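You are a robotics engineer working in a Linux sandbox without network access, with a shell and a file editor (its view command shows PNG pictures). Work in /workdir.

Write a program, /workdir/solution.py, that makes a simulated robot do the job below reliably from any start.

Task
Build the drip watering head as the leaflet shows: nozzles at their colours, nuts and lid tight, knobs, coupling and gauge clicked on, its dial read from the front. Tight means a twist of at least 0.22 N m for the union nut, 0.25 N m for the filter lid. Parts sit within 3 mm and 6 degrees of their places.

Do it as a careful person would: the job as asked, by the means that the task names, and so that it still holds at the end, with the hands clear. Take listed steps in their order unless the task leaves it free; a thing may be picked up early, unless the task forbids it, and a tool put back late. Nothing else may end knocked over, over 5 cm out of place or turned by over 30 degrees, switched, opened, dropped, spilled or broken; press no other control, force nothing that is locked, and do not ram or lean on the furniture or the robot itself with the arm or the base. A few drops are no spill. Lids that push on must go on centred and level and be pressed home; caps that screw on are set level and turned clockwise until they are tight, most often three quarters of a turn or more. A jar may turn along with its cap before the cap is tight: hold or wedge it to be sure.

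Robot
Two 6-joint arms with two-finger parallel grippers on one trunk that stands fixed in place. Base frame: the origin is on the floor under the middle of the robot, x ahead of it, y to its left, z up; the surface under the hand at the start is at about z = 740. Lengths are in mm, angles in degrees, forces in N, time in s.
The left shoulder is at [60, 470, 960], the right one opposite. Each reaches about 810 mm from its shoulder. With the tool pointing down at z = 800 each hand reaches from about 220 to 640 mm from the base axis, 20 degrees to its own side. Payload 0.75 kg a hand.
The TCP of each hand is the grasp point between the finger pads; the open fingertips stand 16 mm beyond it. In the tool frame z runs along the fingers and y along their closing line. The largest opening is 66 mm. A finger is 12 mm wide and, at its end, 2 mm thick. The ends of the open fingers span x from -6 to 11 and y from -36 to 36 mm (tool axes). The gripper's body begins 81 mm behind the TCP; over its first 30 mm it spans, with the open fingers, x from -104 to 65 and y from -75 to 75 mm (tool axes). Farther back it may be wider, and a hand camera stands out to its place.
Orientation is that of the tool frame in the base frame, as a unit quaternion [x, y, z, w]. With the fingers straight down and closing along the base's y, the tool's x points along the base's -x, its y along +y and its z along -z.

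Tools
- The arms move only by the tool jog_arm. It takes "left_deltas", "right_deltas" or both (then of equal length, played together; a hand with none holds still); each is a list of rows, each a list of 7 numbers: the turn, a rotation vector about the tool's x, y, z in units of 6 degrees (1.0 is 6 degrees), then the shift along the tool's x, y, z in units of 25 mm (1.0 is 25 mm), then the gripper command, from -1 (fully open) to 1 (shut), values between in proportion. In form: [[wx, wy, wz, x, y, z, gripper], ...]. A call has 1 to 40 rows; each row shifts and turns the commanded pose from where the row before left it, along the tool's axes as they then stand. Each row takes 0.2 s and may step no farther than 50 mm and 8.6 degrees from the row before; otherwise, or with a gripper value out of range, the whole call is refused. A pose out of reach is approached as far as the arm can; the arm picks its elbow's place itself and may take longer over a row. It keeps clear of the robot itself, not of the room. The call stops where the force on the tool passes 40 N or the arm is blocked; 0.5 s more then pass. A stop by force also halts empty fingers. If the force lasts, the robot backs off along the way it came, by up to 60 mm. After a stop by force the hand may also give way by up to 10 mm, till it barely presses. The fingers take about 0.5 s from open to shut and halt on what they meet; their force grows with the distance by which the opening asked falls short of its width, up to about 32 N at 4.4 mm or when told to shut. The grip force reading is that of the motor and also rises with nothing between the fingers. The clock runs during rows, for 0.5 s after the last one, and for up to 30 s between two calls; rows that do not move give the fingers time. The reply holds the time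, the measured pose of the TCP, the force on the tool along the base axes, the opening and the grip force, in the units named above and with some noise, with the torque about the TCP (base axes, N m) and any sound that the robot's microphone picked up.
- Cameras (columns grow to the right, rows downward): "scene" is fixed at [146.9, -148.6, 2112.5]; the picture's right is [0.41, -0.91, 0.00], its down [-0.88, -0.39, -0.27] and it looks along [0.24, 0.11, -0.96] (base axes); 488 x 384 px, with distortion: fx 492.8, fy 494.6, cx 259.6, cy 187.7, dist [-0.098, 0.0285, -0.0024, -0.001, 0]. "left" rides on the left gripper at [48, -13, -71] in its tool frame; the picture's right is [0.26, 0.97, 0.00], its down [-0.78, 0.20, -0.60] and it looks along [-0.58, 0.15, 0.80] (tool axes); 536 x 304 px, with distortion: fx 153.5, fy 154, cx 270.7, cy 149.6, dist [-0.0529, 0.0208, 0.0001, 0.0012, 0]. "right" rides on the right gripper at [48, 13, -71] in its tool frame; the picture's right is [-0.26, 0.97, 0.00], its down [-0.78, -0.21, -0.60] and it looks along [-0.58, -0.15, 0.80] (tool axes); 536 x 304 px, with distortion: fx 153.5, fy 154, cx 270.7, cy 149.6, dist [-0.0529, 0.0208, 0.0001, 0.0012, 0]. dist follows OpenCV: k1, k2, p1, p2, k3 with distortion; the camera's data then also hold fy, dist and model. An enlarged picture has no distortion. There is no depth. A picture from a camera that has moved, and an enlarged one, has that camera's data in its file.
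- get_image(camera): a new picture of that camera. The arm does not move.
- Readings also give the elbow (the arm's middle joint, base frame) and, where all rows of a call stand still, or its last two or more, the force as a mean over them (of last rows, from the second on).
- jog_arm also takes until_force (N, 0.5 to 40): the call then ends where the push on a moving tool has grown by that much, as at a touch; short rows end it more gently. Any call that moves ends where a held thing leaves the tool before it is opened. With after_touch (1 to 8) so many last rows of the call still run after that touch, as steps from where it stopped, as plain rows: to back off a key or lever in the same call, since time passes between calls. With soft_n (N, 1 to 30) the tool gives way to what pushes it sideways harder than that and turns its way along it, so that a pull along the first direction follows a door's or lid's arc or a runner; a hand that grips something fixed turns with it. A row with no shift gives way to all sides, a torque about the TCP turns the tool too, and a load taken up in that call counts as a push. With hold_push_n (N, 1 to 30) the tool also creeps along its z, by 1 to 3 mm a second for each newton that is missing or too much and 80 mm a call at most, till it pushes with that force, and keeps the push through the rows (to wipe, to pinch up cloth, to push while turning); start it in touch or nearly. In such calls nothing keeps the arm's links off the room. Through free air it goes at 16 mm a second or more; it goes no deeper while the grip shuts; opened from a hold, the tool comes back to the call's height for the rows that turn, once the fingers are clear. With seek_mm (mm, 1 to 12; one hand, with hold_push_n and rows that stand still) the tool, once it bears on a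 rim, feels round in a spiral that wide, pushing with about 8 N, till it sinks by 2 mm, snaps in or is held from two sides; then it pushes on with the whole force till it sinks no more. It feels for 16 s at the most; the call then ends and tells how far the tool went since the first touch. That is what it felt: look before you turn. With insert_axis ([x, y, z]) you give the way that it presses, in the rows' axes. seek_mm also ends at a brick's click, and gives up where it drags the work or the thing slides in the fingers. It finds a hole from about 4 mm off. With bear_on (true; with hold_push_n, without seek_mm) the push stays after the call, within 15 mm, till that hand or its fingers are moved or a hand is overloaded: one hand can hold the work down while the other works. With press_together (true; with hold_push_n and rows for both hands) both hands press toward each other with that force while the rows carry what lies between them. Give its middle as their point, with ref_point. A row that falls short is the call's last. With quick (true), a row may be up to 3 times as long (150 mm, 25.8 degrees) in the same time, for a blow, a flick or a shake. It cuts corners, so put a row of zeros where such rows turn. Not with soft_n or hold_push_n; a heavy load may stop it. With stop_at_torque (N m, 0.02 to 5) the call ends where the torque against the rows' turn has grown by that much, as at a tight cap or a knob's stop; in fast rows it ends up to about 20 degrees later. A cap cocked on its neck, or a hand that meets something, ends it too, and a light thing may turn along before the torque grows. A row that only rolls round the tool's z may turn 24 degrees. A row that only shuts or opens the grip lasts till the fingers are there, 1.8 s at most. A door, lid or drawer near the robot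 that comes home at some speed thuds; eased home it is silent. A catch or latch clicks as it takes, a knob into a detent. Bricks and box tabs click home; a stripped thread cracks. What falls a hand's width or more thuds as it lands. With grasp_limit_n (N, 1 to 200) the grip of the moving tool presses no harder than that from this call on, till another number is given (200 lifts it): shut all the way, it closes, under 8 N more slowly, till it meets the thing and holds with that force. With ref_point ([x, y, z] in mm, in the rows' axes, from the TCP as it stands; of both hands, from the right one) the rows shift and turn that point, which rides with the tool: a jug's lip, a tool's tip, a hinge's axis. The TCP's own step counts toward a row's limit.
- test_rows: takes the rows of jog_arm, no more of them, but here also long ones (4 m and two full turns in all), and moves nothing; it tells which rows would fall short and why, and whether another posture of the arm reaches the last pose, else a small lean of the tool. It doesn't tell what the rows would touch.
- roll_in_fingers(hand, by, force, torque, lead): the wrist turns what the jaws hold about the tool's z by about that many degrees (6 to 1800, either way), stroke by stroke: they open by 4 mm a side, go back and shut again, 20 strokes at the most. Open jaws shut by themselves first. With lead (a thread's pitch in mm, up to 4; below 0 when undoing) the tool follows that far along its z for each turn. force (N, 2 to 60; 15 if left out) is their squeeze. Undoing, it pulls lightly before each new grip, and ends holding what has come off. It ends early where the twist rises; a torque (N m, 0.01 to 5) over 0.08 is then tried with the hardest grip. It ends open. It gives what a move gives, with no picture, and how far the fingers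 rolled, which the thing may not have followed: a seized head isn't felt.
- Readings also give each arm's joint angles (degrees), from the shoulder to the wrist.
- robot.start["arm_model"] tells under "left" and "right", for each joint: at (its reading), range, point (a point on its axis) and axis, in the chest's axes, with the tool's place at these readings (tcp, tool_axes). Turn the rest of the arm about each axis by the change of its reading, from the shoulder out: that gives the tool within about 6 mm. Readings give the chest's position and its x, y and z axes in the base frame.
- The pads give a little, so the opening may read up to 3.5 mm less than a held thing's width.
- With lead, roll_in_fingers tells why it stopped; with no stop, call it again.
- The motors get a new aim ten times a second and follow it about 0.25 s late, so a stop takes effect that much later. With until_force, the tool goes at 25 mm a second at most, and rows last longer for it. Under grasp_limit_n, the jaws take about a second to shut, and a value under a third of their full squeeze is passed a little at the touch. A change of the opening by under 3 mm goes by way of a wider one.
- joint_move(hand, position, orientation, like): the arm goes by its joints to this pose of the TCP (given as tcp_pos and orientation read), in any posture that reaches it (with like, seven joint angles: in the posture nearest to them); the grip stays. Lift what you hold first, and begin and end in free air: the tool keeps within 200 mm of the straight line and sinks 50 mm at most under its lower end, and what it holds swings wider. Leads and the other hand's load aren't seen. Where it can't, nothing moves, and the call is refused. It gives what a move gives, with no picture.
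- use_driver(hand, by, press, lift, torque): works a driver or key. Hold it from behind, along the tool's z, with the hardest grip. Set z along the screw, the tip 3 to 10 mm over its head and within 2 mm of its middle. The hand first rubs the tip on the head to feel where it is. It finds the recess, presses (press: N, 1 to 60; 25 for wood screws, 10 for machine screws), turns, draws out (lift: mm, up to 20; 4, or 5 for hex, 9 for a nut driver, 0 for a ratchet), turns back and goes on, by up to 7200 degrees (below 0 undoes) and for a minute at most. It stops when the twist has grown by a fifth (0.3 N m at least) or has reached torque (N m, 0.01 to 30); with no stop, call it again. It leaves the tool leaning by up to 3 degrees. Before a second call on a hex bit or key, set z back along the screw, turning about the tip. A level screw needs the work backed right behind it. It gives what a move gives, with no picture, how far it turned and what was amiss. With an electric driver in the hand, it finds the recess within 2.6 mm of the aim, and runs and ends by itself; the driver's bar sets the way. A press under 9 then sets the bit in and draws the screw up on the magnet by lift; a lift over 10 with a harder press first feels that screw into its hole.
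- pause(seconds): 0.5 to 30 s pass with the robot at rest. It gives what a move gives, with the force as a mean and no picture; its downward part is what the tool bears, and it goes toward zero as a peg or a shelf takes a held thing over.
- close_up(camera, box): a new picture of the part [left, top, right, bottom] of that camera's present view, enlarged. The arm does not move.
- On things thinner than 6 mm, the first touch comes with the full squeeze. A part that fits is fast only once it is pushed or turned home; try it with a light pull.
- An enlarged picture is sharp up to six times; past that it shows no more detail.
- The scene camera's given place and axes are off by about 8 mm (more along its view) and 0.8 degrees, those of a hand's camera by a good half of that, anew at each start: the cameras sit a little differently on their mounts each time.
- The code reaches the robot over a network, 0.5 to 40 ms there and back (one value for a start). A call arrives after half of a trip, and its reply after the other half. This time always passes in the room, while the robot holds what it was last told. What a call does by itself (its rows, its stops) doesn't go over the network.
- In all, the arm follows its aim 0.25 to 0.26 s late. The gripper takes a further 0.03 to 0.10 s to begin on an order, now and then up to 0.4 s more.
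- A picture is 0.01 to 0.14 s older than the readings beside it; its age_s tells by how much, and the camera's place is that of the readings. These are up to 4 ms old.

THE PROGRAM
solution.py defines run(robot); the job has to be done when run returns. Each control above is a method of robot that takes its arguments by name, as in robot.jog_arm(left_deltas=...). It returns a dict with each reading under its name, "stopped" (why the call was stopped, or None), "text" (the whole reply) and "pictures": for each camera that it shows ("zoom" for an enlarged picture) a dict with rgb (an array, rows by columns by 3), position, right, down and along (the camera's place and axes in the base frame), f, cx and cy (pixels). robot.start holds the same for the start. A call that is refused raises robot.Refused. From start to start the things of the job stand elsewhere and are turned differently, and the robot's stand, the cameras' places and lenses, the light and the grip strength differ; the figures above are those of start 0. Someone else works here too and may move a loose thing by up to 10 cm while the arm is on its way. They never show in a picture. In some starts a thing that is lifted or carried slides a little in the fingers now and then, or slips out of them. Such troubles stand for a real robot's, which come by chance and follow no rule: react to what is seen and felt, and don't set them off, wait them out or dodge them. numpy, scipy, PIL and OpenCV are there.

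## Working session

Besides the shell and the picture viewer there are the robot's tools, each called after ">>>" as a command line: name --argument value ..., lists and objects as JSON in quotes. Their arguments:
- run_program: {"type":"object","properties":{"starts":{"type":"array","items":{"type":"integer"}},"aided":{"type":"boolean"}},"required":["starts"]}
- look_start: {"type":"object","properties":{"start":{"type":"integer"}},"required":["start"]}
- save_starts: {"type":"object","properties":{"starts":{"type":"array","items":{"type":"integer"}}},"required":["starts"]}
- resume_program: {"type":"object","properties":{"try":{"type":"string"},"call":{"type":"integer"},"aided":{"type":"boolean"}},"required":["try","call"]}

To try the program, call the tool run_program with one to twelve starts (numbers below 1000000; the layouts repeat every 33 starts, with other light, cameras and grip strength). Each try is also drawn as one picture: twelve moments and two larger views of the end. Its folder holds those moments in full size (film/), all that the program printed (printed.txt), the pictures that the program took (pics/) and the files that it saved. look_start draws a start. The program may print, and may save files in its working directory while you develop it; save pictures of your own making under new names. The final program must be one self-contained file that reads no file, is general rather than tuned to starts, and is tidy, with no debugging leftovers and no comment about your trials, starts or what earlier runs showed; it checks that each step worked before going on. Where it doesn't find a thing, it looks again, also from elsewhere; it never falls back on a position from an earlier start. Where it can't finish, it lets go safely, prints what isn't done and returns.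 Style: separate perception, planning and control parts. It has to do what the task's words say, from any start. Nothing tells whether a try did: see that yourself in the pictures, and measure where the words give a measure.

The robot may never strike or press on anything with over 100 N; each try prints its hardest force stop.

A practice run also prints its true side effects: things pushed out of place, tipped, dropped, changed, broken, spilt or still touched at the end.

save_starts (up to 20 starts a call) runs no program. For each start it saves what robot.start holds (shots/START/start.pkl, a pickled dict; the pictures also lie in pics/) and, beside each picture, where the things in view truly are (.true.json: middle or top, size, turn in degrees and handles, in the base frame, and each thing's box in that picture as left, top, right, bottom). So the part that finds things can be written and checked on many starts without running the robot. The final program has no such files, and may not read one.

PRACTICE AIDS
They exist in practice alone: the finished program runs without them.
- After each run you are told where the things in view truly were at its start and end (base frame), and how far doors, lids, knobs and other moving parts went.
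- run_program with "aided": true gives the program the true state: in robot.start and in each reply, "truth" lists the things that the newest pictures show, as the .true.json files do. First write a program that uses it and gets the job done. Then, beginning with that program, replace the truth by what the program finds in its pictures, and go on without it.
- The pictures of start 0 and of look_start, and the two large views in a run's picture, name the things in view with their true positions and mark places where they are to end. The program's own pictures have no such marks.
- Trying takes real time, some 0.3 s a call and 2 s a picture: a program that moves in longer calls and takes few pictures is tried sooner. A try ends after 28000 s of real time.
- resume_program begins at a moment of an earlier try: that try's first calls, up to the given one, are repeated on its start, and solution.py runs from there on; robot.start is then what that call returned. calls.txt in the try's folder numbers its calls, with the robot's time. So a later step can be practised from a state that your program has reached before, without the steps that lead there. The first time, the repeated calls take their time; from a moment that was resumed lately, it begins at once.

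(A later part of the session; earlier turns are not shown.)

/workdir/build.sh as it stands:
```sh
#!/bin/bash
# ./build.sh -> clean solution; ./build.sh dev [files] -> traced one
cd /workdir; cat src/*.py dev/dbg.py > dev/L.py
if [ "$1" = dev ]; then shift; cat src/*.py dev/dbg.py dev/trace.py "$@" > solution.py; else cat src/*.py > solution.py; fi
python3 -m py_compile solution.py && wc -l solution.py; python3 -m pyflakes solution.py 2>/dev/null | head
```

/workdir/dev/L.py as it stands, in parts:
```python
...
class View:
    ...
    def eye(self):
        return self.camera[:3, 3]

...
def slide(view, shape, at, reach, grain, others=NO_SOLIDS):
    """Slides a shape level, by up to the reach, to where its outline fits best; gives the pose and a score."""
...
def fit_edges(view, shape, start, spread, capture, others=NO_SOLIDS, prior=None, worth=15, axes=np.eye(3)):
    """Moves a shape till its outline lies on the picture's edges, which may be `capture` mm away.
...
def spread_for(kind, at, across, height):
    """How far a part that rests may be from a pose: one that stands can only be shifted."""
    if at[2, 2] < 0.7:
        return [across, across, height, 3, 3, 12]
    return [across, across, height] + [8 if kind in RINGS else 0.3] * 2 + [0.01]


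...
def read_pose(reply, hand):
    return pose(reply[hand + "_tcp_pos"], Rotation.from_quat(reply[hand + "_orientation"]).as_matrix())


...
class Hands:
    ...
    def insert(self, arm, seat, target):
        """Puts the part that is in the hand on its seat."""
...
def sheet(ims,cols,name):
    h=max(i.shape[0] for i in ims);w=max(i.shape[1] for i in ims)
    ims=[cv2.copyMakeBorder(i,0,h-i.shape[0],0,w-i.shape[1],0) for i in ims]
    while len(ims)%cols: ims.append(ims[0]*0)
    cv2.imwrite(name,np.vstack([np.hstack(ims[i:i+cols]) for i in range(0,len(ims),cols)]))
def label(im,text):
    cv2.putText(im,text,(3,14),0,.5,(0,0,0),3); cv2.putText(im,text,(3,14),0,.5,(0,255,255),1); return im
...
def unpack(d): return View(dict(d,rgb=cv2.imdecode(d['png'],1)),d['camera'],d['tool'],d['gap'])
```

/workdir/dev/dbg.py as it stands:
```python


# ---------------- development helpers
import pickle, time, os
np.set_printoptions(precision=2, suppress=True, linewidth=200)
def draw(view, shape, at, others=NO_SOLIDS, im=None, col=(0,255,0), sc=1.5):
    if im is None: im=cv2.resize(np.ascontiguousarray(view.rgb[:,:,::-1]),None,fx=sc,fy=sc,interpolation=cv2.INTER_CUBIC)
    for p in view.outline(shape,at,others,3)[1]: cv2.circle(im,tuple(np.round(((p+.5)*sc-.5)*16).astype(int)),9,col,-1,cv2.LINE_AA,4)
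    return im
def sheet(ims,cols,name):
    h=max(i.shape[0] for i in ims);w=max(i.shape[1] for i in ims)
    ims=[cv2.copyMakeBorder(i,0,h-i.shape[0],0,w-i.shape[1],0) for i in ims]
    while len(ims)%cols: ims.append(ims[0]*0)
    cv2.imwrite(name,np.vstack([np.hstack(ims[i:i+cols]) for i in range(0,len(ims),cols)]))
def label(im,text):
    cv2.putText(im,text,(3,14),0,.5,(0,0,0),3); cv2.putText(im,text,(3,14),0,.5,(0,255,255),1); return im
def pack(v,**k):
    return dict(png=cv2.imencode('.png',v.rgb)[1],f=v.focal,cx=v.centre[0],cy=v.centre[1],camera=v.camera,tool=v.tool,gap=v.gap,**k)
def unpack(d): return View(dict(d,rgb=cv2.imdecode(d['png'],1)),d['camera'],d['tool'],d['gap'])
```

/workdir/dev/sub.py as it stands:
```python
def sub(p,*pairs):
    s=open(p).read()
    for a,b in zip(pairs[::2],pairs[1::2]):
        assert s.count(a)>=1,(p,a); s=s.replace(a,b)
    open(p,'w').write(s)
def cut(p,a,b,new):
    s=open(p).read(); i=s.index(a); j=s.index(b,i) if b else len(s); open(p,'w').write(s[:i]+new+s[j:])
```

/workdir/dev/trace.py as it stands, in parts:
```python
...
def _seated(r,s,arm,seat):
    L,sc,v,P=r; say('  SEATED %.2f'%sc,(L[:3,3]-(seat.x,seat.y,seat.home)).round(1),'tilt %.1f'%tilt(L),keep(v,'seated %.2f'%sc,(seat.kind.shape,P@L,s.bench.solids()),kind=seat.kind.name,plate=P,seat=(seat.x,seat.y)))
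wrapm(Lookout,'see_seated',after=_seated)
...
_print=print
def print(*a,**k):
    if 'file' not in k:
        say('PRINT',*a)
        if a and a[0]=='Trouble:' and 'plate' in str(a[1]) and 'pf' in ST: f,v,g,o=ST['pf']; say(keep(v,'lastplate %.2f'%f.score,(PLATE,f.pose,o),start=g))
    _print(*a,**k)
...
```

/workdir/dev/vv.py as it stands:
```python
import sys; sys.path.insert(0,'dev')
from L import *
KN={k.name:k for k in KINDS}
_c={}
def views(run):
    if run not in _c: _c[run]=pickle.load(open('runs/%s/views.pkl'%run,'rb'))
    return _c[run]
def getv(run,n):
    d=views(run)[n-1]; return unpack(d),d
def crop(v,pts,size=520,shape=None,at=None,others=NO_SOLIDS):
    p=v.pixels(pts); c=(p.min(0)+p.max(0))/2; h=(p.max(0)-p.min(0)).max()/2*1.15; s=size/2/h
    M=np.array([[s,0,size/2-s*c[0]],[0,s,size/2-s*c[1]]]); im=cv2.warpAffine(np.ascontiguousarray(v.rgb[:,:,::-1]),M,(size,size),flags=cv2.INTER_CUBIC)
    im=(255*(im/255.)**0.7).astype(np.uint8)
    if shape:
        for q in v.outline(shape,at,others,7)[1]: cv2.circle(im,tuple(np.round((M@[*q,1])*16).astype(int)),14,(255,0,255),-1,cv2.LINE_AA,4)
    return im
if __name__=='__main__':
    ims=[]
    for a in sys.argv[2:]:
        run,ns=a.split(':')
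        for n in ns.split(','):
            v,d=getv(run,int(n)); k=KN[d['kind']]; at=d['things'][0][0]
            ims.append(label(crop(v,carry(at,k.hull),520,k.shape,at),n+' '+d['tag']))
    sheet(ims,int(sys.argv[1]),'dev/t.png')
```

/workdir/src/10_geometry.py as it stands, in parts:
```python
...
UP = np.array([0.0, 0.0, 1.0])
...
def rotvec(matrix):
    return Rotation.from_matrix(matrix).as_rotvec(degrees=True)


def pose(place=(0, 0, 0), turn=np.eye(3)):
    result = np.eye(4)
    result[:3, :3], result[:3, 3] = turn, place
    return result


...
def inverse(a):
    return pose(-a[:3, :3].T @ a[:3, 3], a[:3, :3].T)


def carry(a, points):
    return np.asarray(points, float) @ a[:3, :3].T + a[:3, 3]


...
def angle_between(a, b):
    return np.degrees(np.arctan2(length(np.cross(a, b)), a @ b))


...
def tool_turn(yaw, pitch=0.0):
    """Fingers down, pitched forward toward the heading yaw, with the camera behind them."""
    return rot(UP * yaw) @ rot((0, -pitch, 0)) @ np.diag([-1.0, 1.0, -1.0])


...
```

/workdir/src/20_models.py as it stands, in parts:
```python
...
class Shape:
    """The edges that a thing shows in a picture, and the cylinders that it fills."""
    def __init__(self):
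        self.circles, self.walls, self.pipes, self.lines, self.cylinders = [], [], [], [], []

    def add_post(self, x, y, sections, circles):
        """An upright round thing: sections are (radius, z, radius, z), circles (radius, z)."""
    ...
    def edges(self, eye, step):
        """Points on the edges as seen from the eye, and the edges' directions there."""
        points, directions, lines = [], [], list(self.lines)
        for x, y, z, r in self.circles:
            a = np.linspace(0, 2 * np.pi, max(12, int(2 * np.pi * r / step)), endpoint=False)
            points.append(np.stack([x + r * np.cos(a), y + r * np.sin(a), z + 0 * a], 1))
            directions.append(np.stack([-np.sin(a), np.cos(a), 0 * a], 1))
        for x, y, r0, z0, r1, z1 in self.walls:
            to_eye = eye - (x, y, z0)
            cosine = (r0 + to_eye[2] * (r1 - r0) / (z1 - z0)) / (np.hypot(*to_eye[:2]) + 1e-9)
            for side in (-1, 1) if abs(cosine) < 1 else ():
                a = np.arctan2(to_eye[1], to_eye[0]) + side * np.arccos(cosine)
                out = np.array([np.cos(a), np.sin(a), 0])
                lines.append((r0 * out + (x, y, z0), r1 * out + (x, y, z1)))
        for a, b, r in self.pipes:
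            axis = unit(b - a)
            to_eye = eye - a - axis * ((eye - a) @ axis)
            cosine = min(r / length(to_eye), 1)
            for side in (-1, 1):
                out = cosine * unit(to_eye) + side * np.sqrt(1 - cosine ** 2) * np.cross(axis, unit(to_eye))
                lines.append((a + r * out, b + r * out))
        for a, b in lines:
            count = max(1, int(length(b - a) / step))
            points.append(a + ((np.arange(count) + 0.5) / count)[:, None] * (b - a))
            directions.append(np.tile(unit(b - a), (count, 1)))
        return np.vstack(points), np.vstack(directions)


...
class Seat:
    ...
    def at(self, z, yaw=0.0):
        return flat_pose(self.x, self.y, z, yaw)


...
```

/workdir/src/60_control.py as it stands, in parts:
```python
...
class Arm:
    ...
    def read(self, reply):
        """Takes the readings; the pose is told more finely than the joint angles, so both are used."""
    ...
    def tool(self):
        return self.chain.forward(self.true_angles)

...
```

View /workdir/dev/t.png

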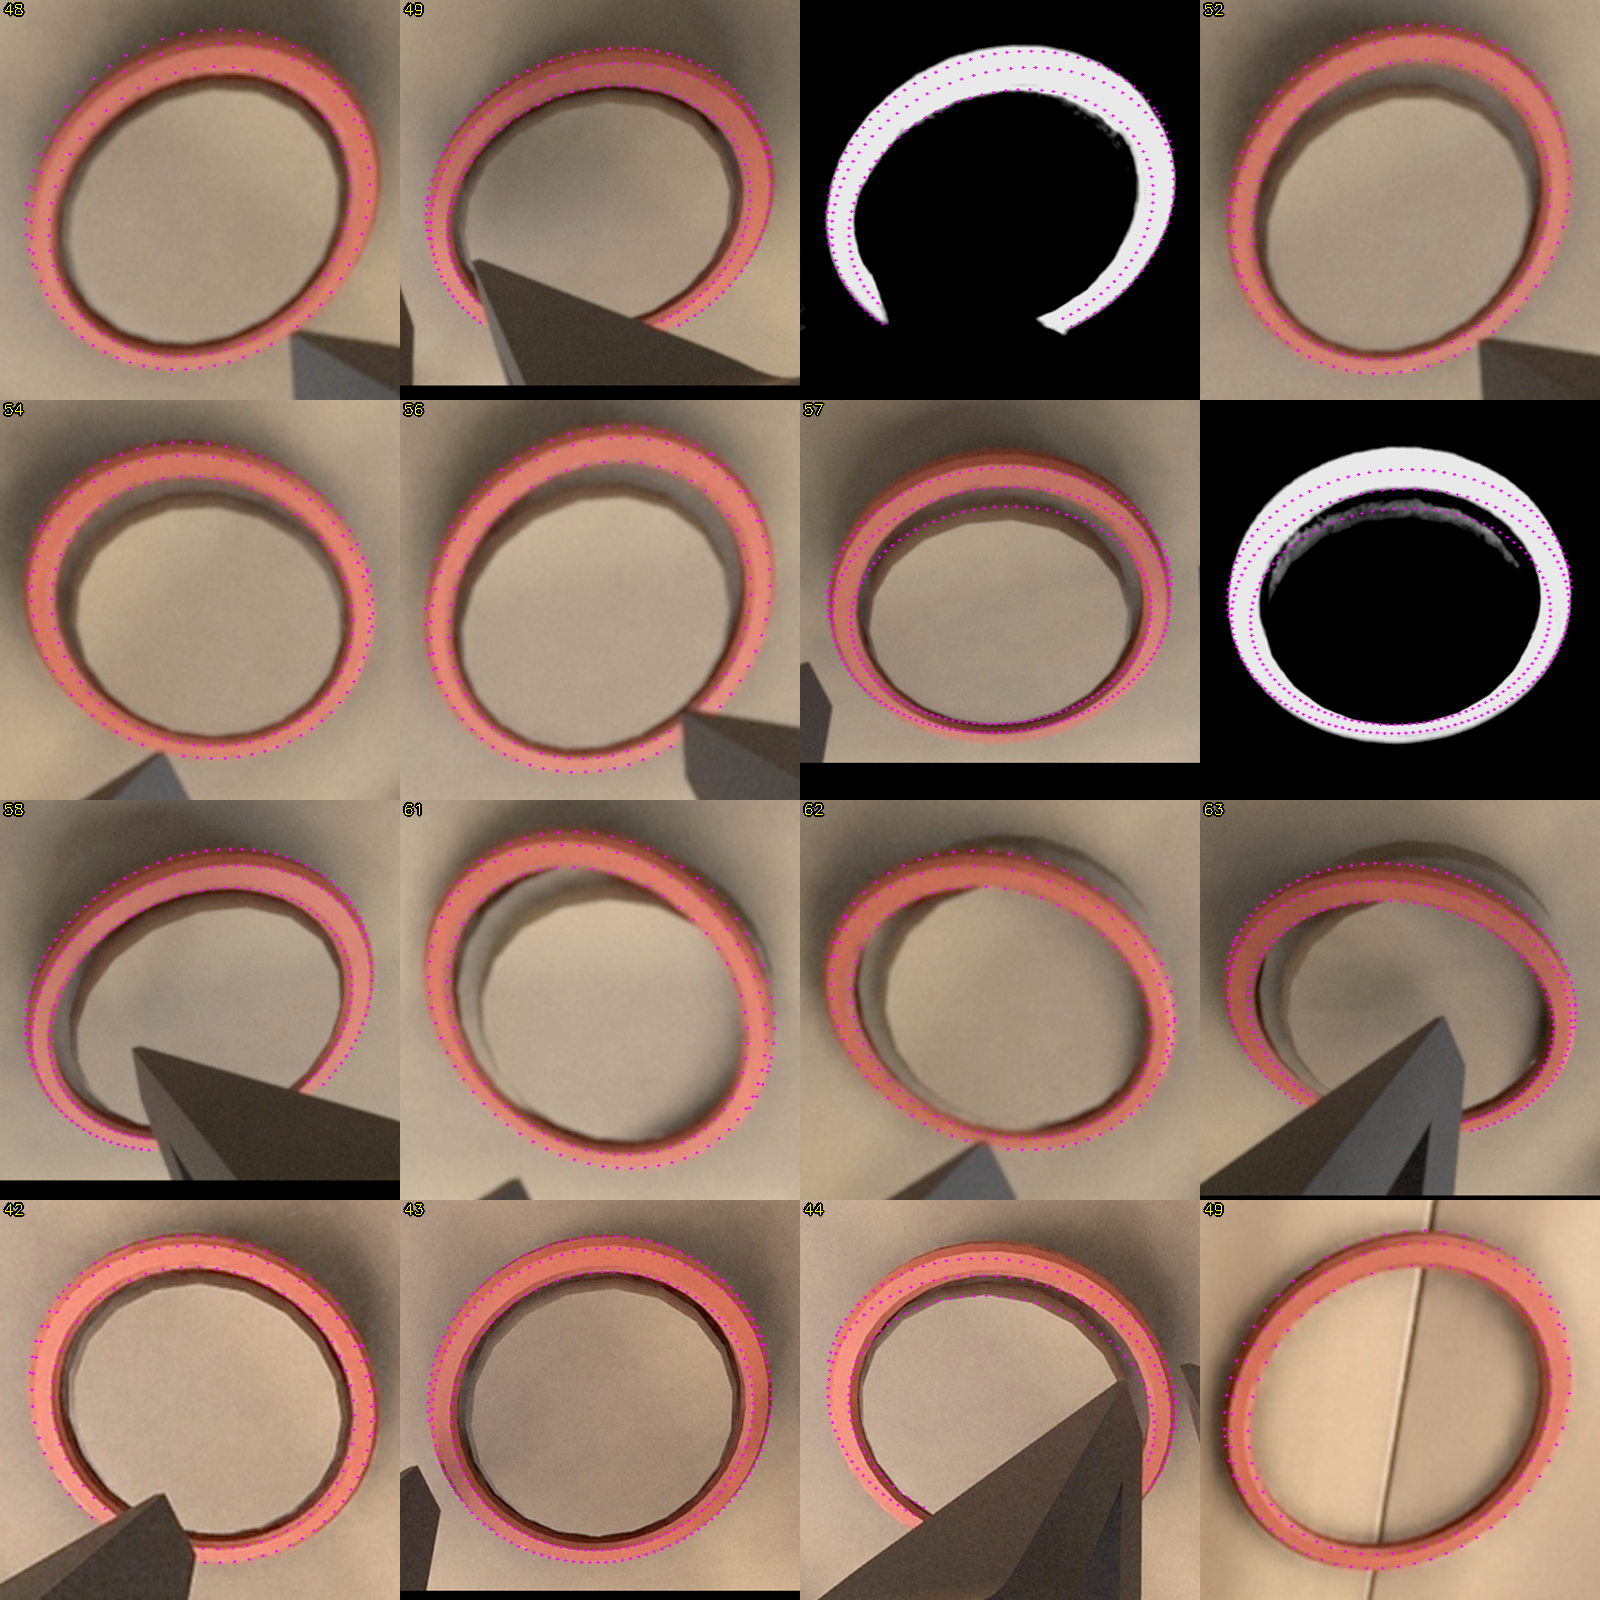

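```bash
cd /workdir && python3 - <<'E'
exec(open('dev/sub.py').read())
sub('src/20_models.py','''        self.circles, self.walls, self.pipes, self.lines, self.cylinders = [], [], [], [], []
''','''        self.circles, self.walls, self.pipes, self.lines, self.cylinders = [], [], [], [], []
        self.rims = []      # circles that show at one height on the eye's side and at another beyond
''','''        for x, y, z, r in self.circles:
            a = np.linspace(0, 2 * np.pi, max(12, int(2 * np.pi * r / step)), endpoint=False)
            points.append(np.stack([x + r * np.cos(a), y + r * np.sin(a), z + 0 * a], 1))
''','''        for x, y, near, far, r in [(x, y, z, z, r) for x, y, z, r in self.circles] + self.rims:
            a = np.linspace(0, 2 * np.pi, max(12, int(2 * np.pi * r / step)), endpoint=False)
            z = np.where(eye[0] * np.cos(a) + eye[1] * np.sin(a) > r, near, far)
            points.append(np.stack([x + r * np.cos(a), y + r * np.sin(a), z], 1))
''')
E
./build.sh dev; cat > dev/g1.py <<'E'
import sys,copy; sys.path.insert(0,'dev')
from vv import *
def redness(view):
    logs=np.log(view.smooth+10); red=logs[...,:1]-logs[...,1:2]; base=max(np.median(red),0.2)+0.1
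    t=copy.copy(view); t.smooth=np.repeat(150*(red-base).clip(0,0.3),3,2).astype(np.float32); t.maps={}; t.grain=3.0
    return t
ims=[]; name=sys.argv[1]; ro,ri,lo,hi=map(float,sys.argv[2].split(','))
band=Shape(); band.rims=[(0,0,lo,hi,ro),(0,0,hi,lo,ri)]
for run in sys.argv[3:]:
  for n,d in enumerate(views(run),1):
    if d.get('kind')==name:
        v=unpack(d); k=KN[d['kind']]; at,o=d['things'][0]; t=redness(v); st=d.get('start',at)
        if d['tag'].startswith('held'): st=v.tool@st
        s,_=slide(t,band,st,20 if d['tag'].startswith(name) else 3,0.7,o)
        f=fit_edges(t,band,s,spread_for(k,s,8,6),4,o,worth=30)
        print(run,n,d['tag'],'tilt %.1f'%angle_between(at[:3,2],UP),at[:3,3].round(1),'| %.2f %.1f'%(f.score,angle_between(f.pose[:3,2],UP)),f.pose[:3,3].round(1))
        ims.append(label(crop(v,carry(f.pose,k.hull),260,band,f.pose),str(n)))
sheet(ims[:30],6,'dev/t.png')
E
python3 dev/g1.py "filter gasket" 29,24.3,0.8,3.2 029_start0 029_start11
```

```text
2187 solution.py
029_start0 48 filter gasket 0.64 tilt 7.9 [ 445.3 -255.8  754.8] | 0.82 2.2 [ 444.4 -255.3  756.8]
029_start0 49 filter gasket 0.61 tilt 3.3 [ 444.5 -254.6  755.6] | 0.76 1.5 [ 444.8 -254.6  757.1]
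029_start0 52 filter gasket 0.41 tilt 9.9 [ 443.2 -249.8  750.3] | 0.76 3.7 [ 440.1 -251.3  757.3]
029_start0 54 filter gasket 0.39 tilt 9.7 [ 440.8 -254.1  749.9] | 0.82 4.1 [ 439.6 -250.8  757.4]
029_start0 56 filter gasket 0.64 tilt 1.0 [ 440.5 -251.2  754.1] | 0.74 3.8 [ 440.  -251.5  757.1]
029_start0 57 filter gasket 0.70 tilt 1.1 [ 440.4 -250.6  756. ] | 0.79 3.8 [ 440.5 -250.6  757.2]
029_start0 58 filter gasket 0.76 tilt 2.7 [ 442.  -253.1  757.1] | 0.74 1.3 [ 442.1 -253.5  757.2]
029_start0 61 filter gasket 0.70 tilt 14.0 [ 441.7 -251.4  756.8] | 0.77 14.1 [ 441.2 -251.4  756.6]
029_start0 62 filter gasket 0.74 tilt 13.7 [ 441.7 -251.2  756.6] | 0.81 13.9 [ 441.1 -251.   757.1]
029_start0 63 filter gasket 0.73 tilt 15.7 [ 442.8 -250.1  755.5] | 0.84 13.8 [ 442.2 -250.5  757.1]
029_start0 64 held 0.82 tilt 17.2 [ 443.  -249.4  776.2] | 0.96 12.9 [ 442.3 -250.3  777.8]
029_start0 65 held 0.71 tilt 1.2 [382.7  35.8 843.5] | 0.62 7.3 [383.6  36.1 844.5]
029_start0 67 held 0.77 tilt 0.8 [380.7  34.9 820.8] | 0.74 3.3 [381.4  34.9 822. ]
029_start0 70 seated 0.74 tilt 2.4 [378.7  35.6 804.9] | 0.70 1.3 [379.2  36.2 801.9]
029_start11 42 filter gasket 0.70 tilt 4.6 [ 434.1 -206.3  753. ] | 0.74 1.4 [ 433.6 -207.2  758. ]
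029_start11 43 filter gasket 0.54 tilt 6.6 [ 433.8 -207.1  755.8] | 0.84 0.8 [ 434.1 -207.2  757.7]
029_start11 44 filter gasket 0.68 tilt 2.9 [ 432.2 -206.4  756.7] | 0.74 2.4 [ 432.2 -206.6  758. ]
029_start11 45 held 0.92 tilt 3.1 [ 430.7 -206.5  778.9] | 0.99 2.9 [ 430.8 -206.3  778. ]
029_start11 46 held 0.89 tilt 0.9 [257.2 -79.7 766. ] | 0.99 1.7 [257.6 -79.6 765. ]
029_start11 49 filter gasket 0.68 tilt 7.5 [256.  -83.2 743.1] | 1.00 0.2 [255.8 -84.6 743.6]
029_start11 50 filter gasket 0.70 tilt 5.4 [255.6 -83.9 741. ] | 0.99 0.3 [254.8 -84.5 742.7]
029_start11 51 filter gasket 0.70 tilt 2.8 [254.8 -84.7 742.9] | 0.99 0.1 [254.6 -85.1 743.3]
029_start11 52 filter gasket 0.72 tilt 3.2 [254.6 -83.6 742.6] | 0.99 0.2 [254.7 -84.1 742.6]
029_start11 53 held 0.86 tilt 0.4 [253.3 -82.1 763.2] | 0.93 1.1 [253.7 -82.4 762.1]
029_start11 54 held 0.85 tilt 1.4 [469.6  96.6 840. ] | 0.75 1.1 [470.   96.2 838.8]
029_start11 56 held 0.87 tilt 0.1 [462.4  97.2 824.6] | 0.82 1.3 [462.6  97.1 824.2]
029_start11 59 seated 0.66 tilt 6.6 [462.2  99.7 806.2] | 0.62 0.9 [462.1  99.6 802.8]
```

View /workdir/dev/t.png

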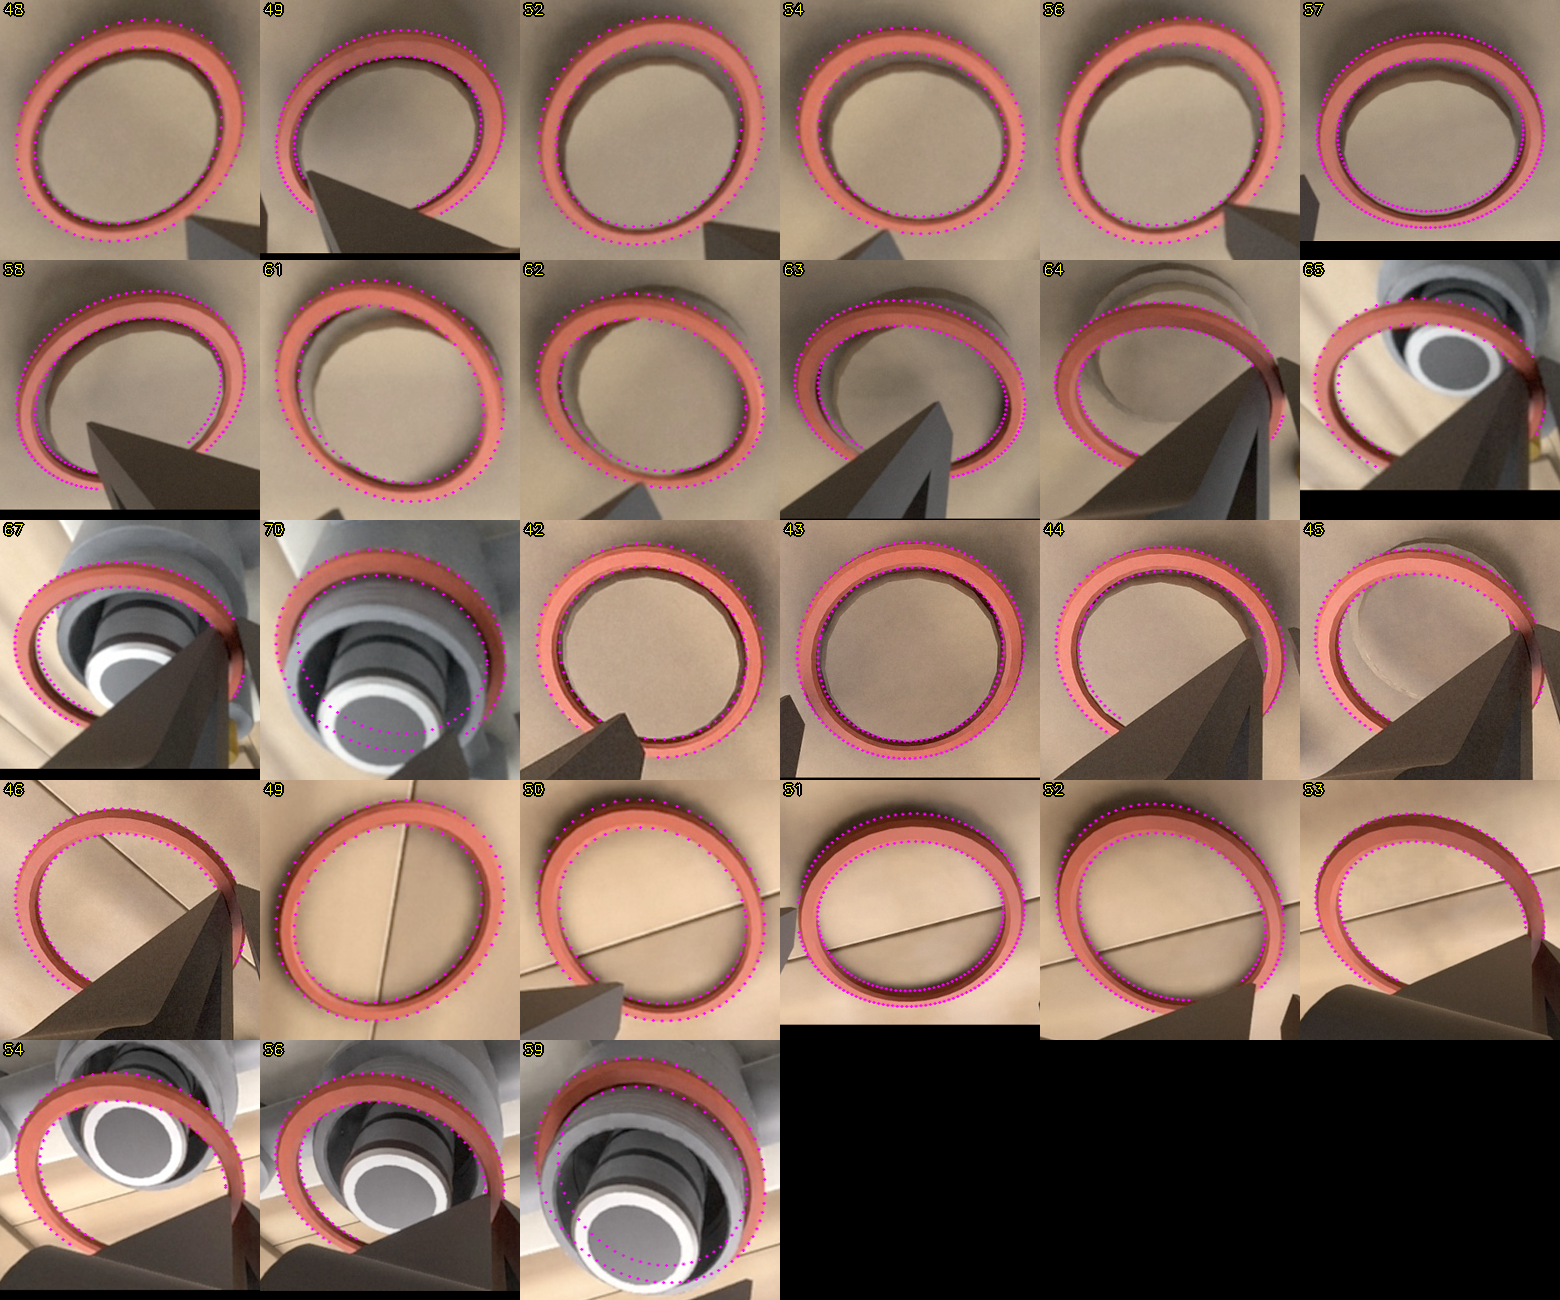

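```bash
cd /workdir && python3 dev/g1.py "rubber seal" 10,4.1,0.9,4.1 029_start0 029_start11
```

```text
029_start0 189 rubber seal 0.94 tilt 0.0 [443.4 258.7 752.6] | 0.76 2.2 [444.9 258.3 750.4]
029_start0 190 rubber seal 0.90 tilt 0.0 [442.5 259.3 753.2] | 0.81 0.8 [443.2 259.1 750.9]
029_start0 191 rubber seal 0.97 tilt 0.0 [442.7 259.  752.1] | 0.83 1.8 [443.2 258.8 751.1]
029_start0 192 held 0.97 tilt 2.4 [443.7 259.1 774.8] | 1.00 3.2 [444.4 258.9 773.3]
029_start0 193 held 0.88 tilt 1.0 [273.9  96.  823.5] | 0.90 3.9 [274.8  95.  820.5]
029_start0 195 held 0.92 tilt 1.2 [263.5 116.3 800.9] | 0.78 6.7 [263.6 116.8 800.6]
029_start0 198 seated 0.77 tilt 2.5 [262.6 119.6 781.2] | 0.72 3.6 [262.  121.3 794.5]
029_start0 199 rubber seal 0.94 tilt 0.0 [444.3 328.2 752.2] | 0.73 2.0 [445.9 327.7 750. ]
029_start0 200 rubber seal 0.87 tilt 0.0 [442.9 329.4 752.8] | 0.80 0.9 [443.8 329.4 749.9]
029_start0 201 rubber seal 0.97 tilt 0.0 [443.3 329.5 751.7] | 0.82 1.7 [443.7 329.5 750.7]
029_start0 202 held 0.95 tilt 1.6 [443.8 329.  775.4] | 1.00 1.6 [444.5 329.  774. ]
029_start0 203 held 0.90 tilt 0.9 [271.   18.4 819.9] | 0.88 6.2 [271.5  17.7 818.1]
029_start0 205 held 0.82 tilt 2.1 [259.1  36.7 801.2] | 0.73 6.3 [258.9  37.7 802. ]
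029_start0 208 seated 0.75 tilt 8.4 [256.6  42.4 783.4] | 0.80 12.5 [256.2  43.3 793.5]
029_start0 209 rubber seal 0.92 tilt 0.0 [443.4 399.  753. ] | 0.86 14.2 [445.9 398.1 748.2]
029_start0 210 rubber seal 0.88 tilt 0.0 [443.2 400.2 752.3] | 0.80 0.8 [444.2 400.1 749.4]
029_start0 211 rubber seal 0.97 tilt 0.0 [443.4 400.  751.7] | 0.82 1.7 [444.  400.  750.3]
029_start0 212 held 0.95 tilt 1.8 [444.7 400.6 776.8] | 1.00 3.1 [445.4 400.6 775.5]
029_start0 213 held 0.87 tilt 0.8 [264.2 -59.2 814.6] | 0.95 6.8 [266.1 -61.1 809.7]
029_start0 215 held 0.87 tilt 0.7 [251.  -35.4 799.6] | 0.82 7.2 [251.4 -35.5 798. ]
029_start0 217 held 0.82 tilt 0.8 [249.6 -32.6 801.2] | 0.76 6.1 [249.4 -32.2 801.1]
029_start0 219 held 0.87 tilt 0.7 [250.9 -33.6 799.6] | 0.72 6.9 [250.4 -32.6 800.7]
029_start0 222 seated 0.74 tilt 4.7 [245.4 -29.4 809.9] | 0.65 23.8 [249.6 -34.4 795.4]
029_start11 127 rubber seal 0.86 tilt 0.0 [441.6 317.  754. ] | 0.81 2.9 [442.7 317.  751.8]
029_start11 128 rubber seal 0.85 tilt 0.0 [441.6 316.9 754.5] | 0.80 0.5 [442.1 317.  752.6]
029_start11 129 rubber seal 0.94 tilt 0.0 [441.9 317.3 753.1] | 0.82 2.1 [442.2 317.3 752.5]
029_start11 130 held 0.92 tilt 1.7 [443.  317.8 777. ] | 1.00 2.0 [443.6 317.8 775.8]
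029_start11 131 held 0.87 tilt 1.1 [351.3 176.8 820.8] | 0.85 7.1 [352.4 176.2 818.5]
029_start11 133 held 0.90 tilt 0.8 [346.2 178.6 805.1] | 0.68 3.5 [347.  178.7 803.7]
029_start11 136 seated 0.65 tilt 7.3 [344.9 181.1 783.7] | 0.71 5.1 [343.9 182.4 795.4]
029_start11 137 rubber seal 0.86 tilt 0.0 [442.4 387.1 753.3] | 0.81 3.5 [443.4 387.3 750.8]
029_start11 138 rubber seal 0.87 tilt 0.0 [442.1 387.3 753.3] | 0.78 0.7 [442.6 387.4 751.4]
029_start11 139 rubber seal 0.94 tilt 0.0 [442.4 387.  752.4] | 0.82 2.3 [442.7 387.1 751.7]
029_start11 140 held 0.95 tilt 1.8 [442.7 387.8 775.7] | 1.00 2.7 [443.3 387.8 774.5]
029_start11 141 held 0.89 tilt 1.2 [349.6  95.4 821.5] | 1.00 3.9 [350.7  94.8 819.3]
029_start11 143 held 0.89 tilt 1.5 [344.6  99.2 805.5] | 0.80 7.8 [345.7  99.1 803.4]
029_start11 145 held 0.83 tilt 0.5 [340.6 104.4 802.6] | 0.46 30.0 [335.1 107.4 811.2]
029_start11 148 seated 0.69 tilt 17.4 [342.6 101.9 781.7] | 0.74 7.9 [339.  104.3 795. ]
029_start11 149 rubber seal 0.89 tilt 0.0 [439.5 457.1 751.9] | 0.81 3.9 [440.6 457.5 749.4]
029_start11 150 rubber seal 0.86 tilt 0.0 [440.5 457.4 752.6] | 0.80 1.1 [441.  457.6 750.6]
029_start11 151 rubber seal 0.93 tilt 0.0 [439.9 457.3 751.6] | 0.83 1.4 [440.1 457.4 751.1]
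029_start11 152 held 0.93 tilt 2.6 [438.7 456.4 775.8] | 1.00 3.2 [439.3 456.6 774.6]
029_start11 153 held 0.89 tilt 1.8 [350.5  16.4 824.6] | 0.81 5.3 [352.4  14.9 820.1]
029_start11 155 held 0.85 tilt 0.7 [338.   25.4 800.8] | 0.80 8.1 [338.1  25.6 800. ]
029_start11 158 seated 0.65 tilt 4.5 [334.9  27.  789.9] | 0.72 0.9 [335.3  27.  794.9]
```

View /workdir/dev/t.png

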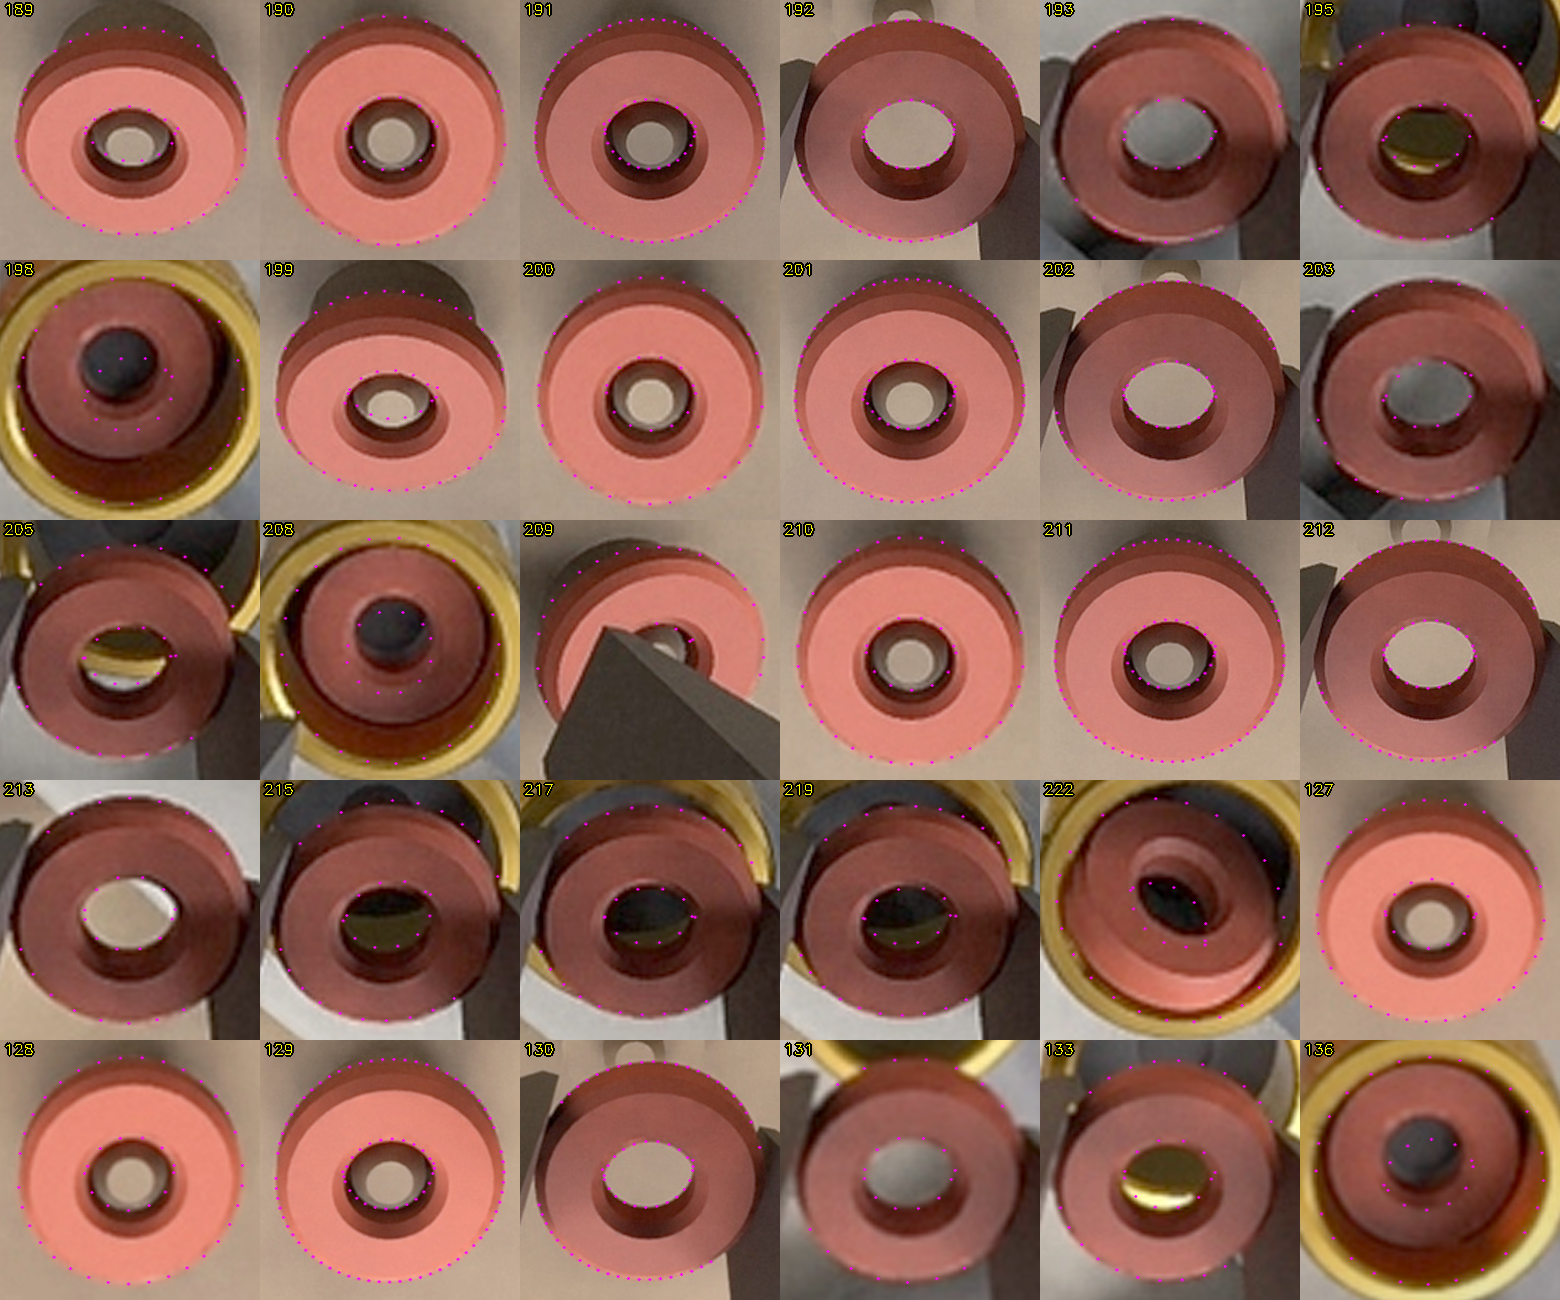

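```bash
cd /workdir && ls runs/029_start11/film | head -20; awk '$1>177 && $1<296' runs/029_start11/log.txt | cut -c1-200; python3 - <<'E'
import cv2,glob
fs=sorted(glob.glob('/workdir/runs/029_start11/film/*'))
print([cv2.imread(f).shape for f in fs if f.endswith('png')][:14])
E
```

```text
00_0s.png
01_43s.png
02_95s.png
03_141s.png
04_220s.png
05_306s.png
06_474s.png
07_661s.png
08_817s.png
09_957s.png
10_1180s.png
11_1365s.png
 177.8   plate 0.81 712 d [-0.2  0.   0.   0.   0.   0. ]  v40
 177.8   SEATED 0.70 [ 0.2 -0.1  0.6] tilt 0.3 v41
 177.8 ===== filter gasket 0 call 107 real 186
 177.8  approach filter gasket [ 434. -207.  758.] right pitch 0 cost 0.6 to [255. -80. 739.]
 187.4   part filter gasket 0.70 at [ 434.1 -206.3  753. ] tilt 5 d [ 0.8  1.1 -3. ] v42
 189.6   part filter gasket 0.54 at [ 433.8 -207.1  755.8] tilt 7 d [-0.3 -0.8  2.8] v43
 195.8   sunk [-1.2 -0.5 -0.9 -0.2  0.3  0.2]
 201.0   part filter gasket 0.68 at [ 432.2 -206.4  756.7] tilt 3 d [0.3 0.2 0.7] v44
 207.4   sunk [-0.5  1.6  0.2  0.1  0.2  0.3]
 208.8   closed 2.9 10.5
 212.0   held 0.92 201 change [-0.6  0.4 -0.1 -0.2 -0.1 -0. ] gap 2.9 v45
 212.0  put_down
 216.4   held 0.89 198 change [-0.  -0.1  0.2  0.1  0.   0. ] gap 2.9 v46
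 218.2   settle [-0.2  0.8 -2.4  0.   0.1  0.1]
 223.3  approach filter gasket [255. -81. 747.] left pitch 5 cost 0.3 to [463.  99. 821.]
 232.0    ! jog_arm stopped in row 19 (left hand): the arm was blocked (arm near the robot's body); the commanded pose is now the measured one []
 232.0 PRINT Trouble: stopped in row 19 (left hand): the arm was blocked (arm near the robot's body); the commanded pose is now the measured one
 232.0 RECOVER
 232.0    left [243. -61. 828.] 65.8 v47
 241.6 find_plate 0.85 730 [398. 103. 741.] v48
 241.6 ===== filter gasket 0 call 149 real 257
 241.6  approach filter gasket [255. -81. 747.] left pitch 5 cost 0.3 to [464.  99. 821.]
 245.9   part filter gasket 0.68 at [256.  -83.2 743.1] tilt 7 d [ 0.9 -2.1 -2.4] v49
 245.9  approach filter gasket [256. -83. 745.] left pitch 15 cost 1.3 to [464.  99. 821.]
 250.2   part filter gasket 0.70 at [255.6 -83.9 741. ] tilt 5 d [-0.5 -0.7 -2. ] v50
 252.5   part filter gasket 0.70 at [254.8 -84.7 742.9] tilt 3 d [-0.7 -0.8  1.9] v51
 256.6   settle [-2.  -2.6  3.  -1.1 -0.7 -0.9]
 261.4   sunk [ 1.9  2.5  3.6  0.7  0.6 -0.2]
 266.9   part filter gasket 0.72 at [254.6 -83.6 742.6] tilt 3 d [-1.2 -0.6 -0.4] v52
 272.1   settle [ 0.1 -0.9  0.   0.6 -0.   0.3]
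 273.4   sunk [-1.5  2.   0.3  0.1  0.2 -0.2]
 274.9   closed 2.6 10.0
 278.0   held 0.86 237 change [ 1.5 -0.  -1.4  2.9 -2.7 -0.8] gap 2.6 v53
 278.0  insert 0
 283.1   held 0.85 174 change [ 0.1 -0.1  0.2  0.3  0.2 -0. ] gap 2.6 v54
 283.1   plate 0.77 633 d [-1.7 -0.1  0.9  0.2 -0.   0. ] fresh v55
 284.9   held 0.87 193 change [ 0.   0.1 -0.1 -0.1  0.2  0. ] gap 2.6 v56
 284.9   plate 0.76 556 d [ 0.3  0.1 -1.1 -0.3 -0.4 -0.3]  v57
 292.2   sunk [-1.1  1.2  0.5  0.   0.2  0.1]
 292.2   lower True 79.9(-0.2,-0.6) 77.9(-1.0,0.3)
 295.9   plate 0.75 710 d [-0.1  0.1  0.1  0.2  0.   0.1]  v58
 295.9   SEATED 0.66 [-0.7  0.   4.7] tilt 6.8 v59
 295.9 ===== filter lid 0 call 192 real 321
 295.9  approach filter lid [ 518. -113.  762.] right pitch 10 cost 0.8 to [255. -80. 740.]
[(400, 640, 3), (400, 640, 3), (400, 640, 3), (400, 640, 3), (400, 640, 3), (400, 640, 3), (400, 640, 3), (400, 640, 3), (400, 640, 3), (400, 640, 3), (400, 640, 3), (400, 640, 3)]
```

View /workdir/runs/029_start11/film.png

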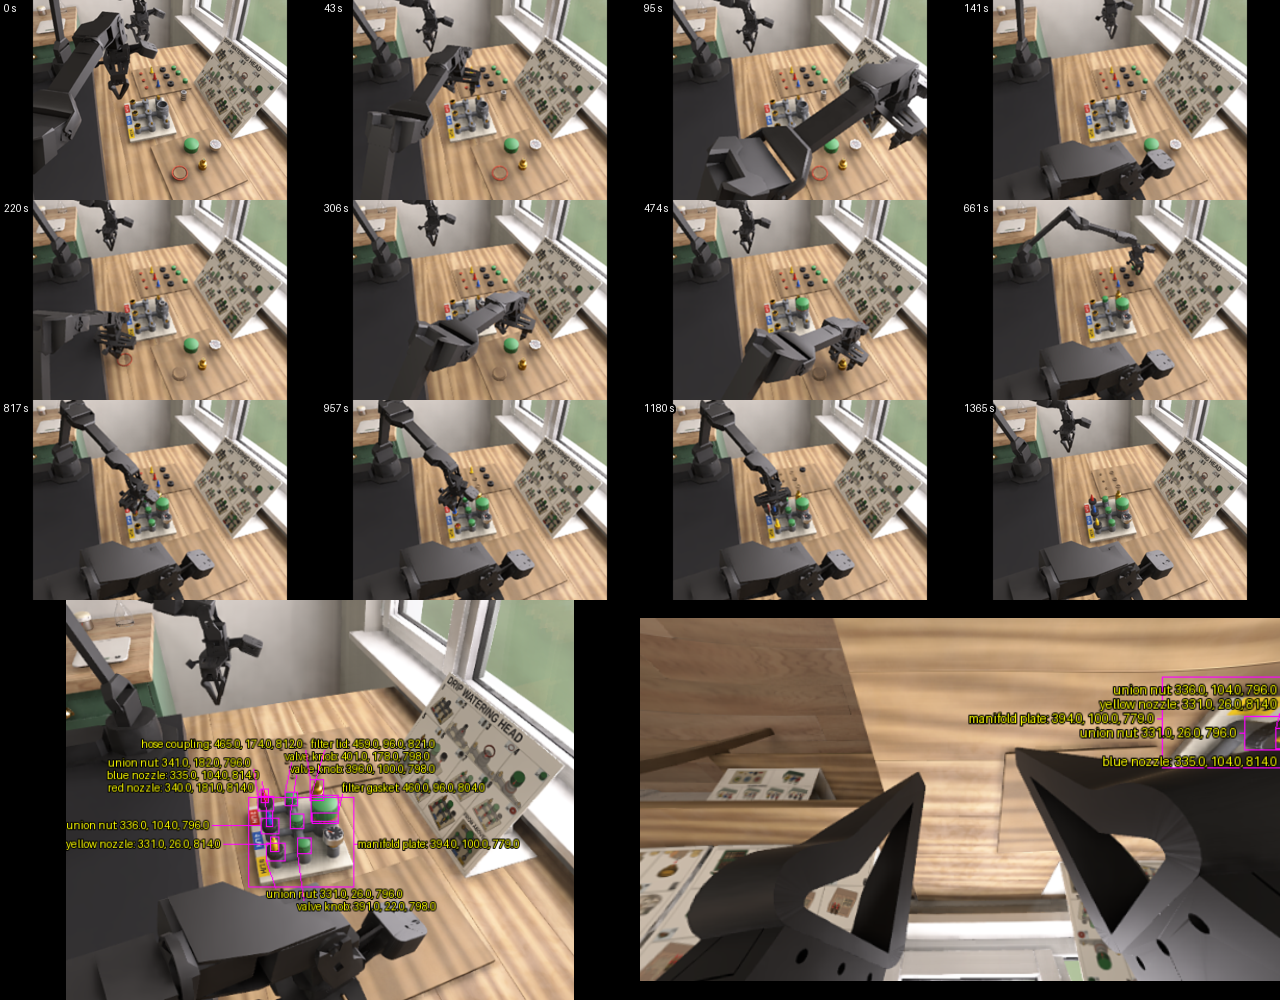

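```bash
cd /workdir && cat > dev/ex20.py <<'E'
def run(robot):
    out=open('probe.txt','w')
    for hand,y in (('left',60),('left',300),('right',-100)):
      for z,yaw,pitch,g in ((757,0,0,-1),(757,90,0,-1),(757,-90,0,-1),(757,-45,0,-1),(757,-70,20,-1),(757,-70,20,.7),(800,-70,0,-1),(830,-70,0,-1),(860,-70,0,-1),(890,-70,0,-1),(830,0,0,-1),(757,-140,0,-1)):
        if hand=='right': yaw=-yaw
        at=read_pose(robot.start,hand); rows=[]
        for goal in [pose((330,y,950),tool_turn(yaw,pitch))]+[pose((x,y,z),tool_turn(yaw,pitch)) for x in range(320,150,-6)]:
            s=inverse(at)@goal; rows.append([*(rotvec(s[:3,:3])/6),*(s[:3,3]/25),g]); at=goal
        r=robot.test_rows(**{hand+'_deltas':np.array(rows).tolist()})
        _print(hand,y,z,yaw,pitch,g,r['text'][:420].replace('\n',' | '),file=out,flush=True)
E
./build.sh dev dev/ex20.py
```

```text
2197 solution.py
```

>>> run_program --starts '[11]' --aided true

```text
start 11: the program ran to its end; ended at 1 s after 36 calls; force stops 0; side effects: none; picture: runs/030_start11/film.png
truly, at the start (base frame, mm): manifold plate middle [394.0, 100.0, 779.0], turned -94.0 degrees; rubber seal middle [440.0, 455.0, 757.0], turned -91.0 degrees; red nozzle middle [504.0, 384.0, 771.0], turned -91.0 degrees; rubber seal middle [439.0, 385.0, 757.0], turned -91.0 degrees; blue nozzle middle [504.0, 314.0, 771.0], turned -91.0 degrees; rubber seal middle [439.0, 315.0, 757.0], turned -91.0 degrees; yellow nozzle middle [505.0, 454.0, 771.0], turned -91.0 degrees; filter screen middle [599.0, 183.0, 764.0], turned 169.0 degrees; filter gasket middle [430.0, -209.0, 757.0], turned -87.0 degrees; union nut middle [575.0, 459.0, 756.0], turned -91.0 degrees; valve knob middle [643.0, 453.0,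 758.0], turned -91.0 degrees; union nut middle [574.0, 384.0, 756.0], turned -91.0 degrees; valve knob middle [650.0, 395.0, 758.0], turned -117.0 degrees; union nut middle [574.0, 309.0, 756.0], turned -91.0 degrees; valve knob middle [660.0, 308.0, 758.0], turned 141.0 degrees; filter lid middle [514.0, -114.0, 763.0], turned -87.0 degrees
truly, at the end (base frame, mm): manifold plate middle [394.0, 100.0, 779.0], turned -94.0 degrees; rubber seal middle [440.0, 455.0, 757.0], turned -91.0 degrees; red nozzle middle [504.0, 384.0, 771.0], turned -91.0 degrees; rubber seal middle [439.0, 385.0, 757.0], turned -91.0 degrees; blue nozzle middle [504.0, 314.0, 771.0], turned -91.0 degrees; rubber seal middle [439.0, 315.0, 757.0], turned -91.0 degrees; yellow nozzle middle [505.0, 454.0, 771.0], turned -91.0 degrees; filter screen middle [599.0, 183.0, 764.0], turned 169.0 degrees; filter gasket middle [430.0, -209.0, 757.0], turned -87.0 degrees; union nut middle [575.0, 459.0, 756.0], turned -91.0 degrees; valve knob middle [643.0, 453.0, 758.0], turned -91.0 degrees; union nut middle [574.0, 384.0, 756.0], turned -91.0 degrees; valve knob middle [650.0, 395.0, 758.0], turned -117.0 degrees; union nut middle [574.0, 309.0, 756.0], turned -91.0 degrees; valve knob middle [660.0, 308.0, 758.0], turned 141.0 degrees; filter lid middle [514.0, -114.0, 763.0], turned -87.0 degrees
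```

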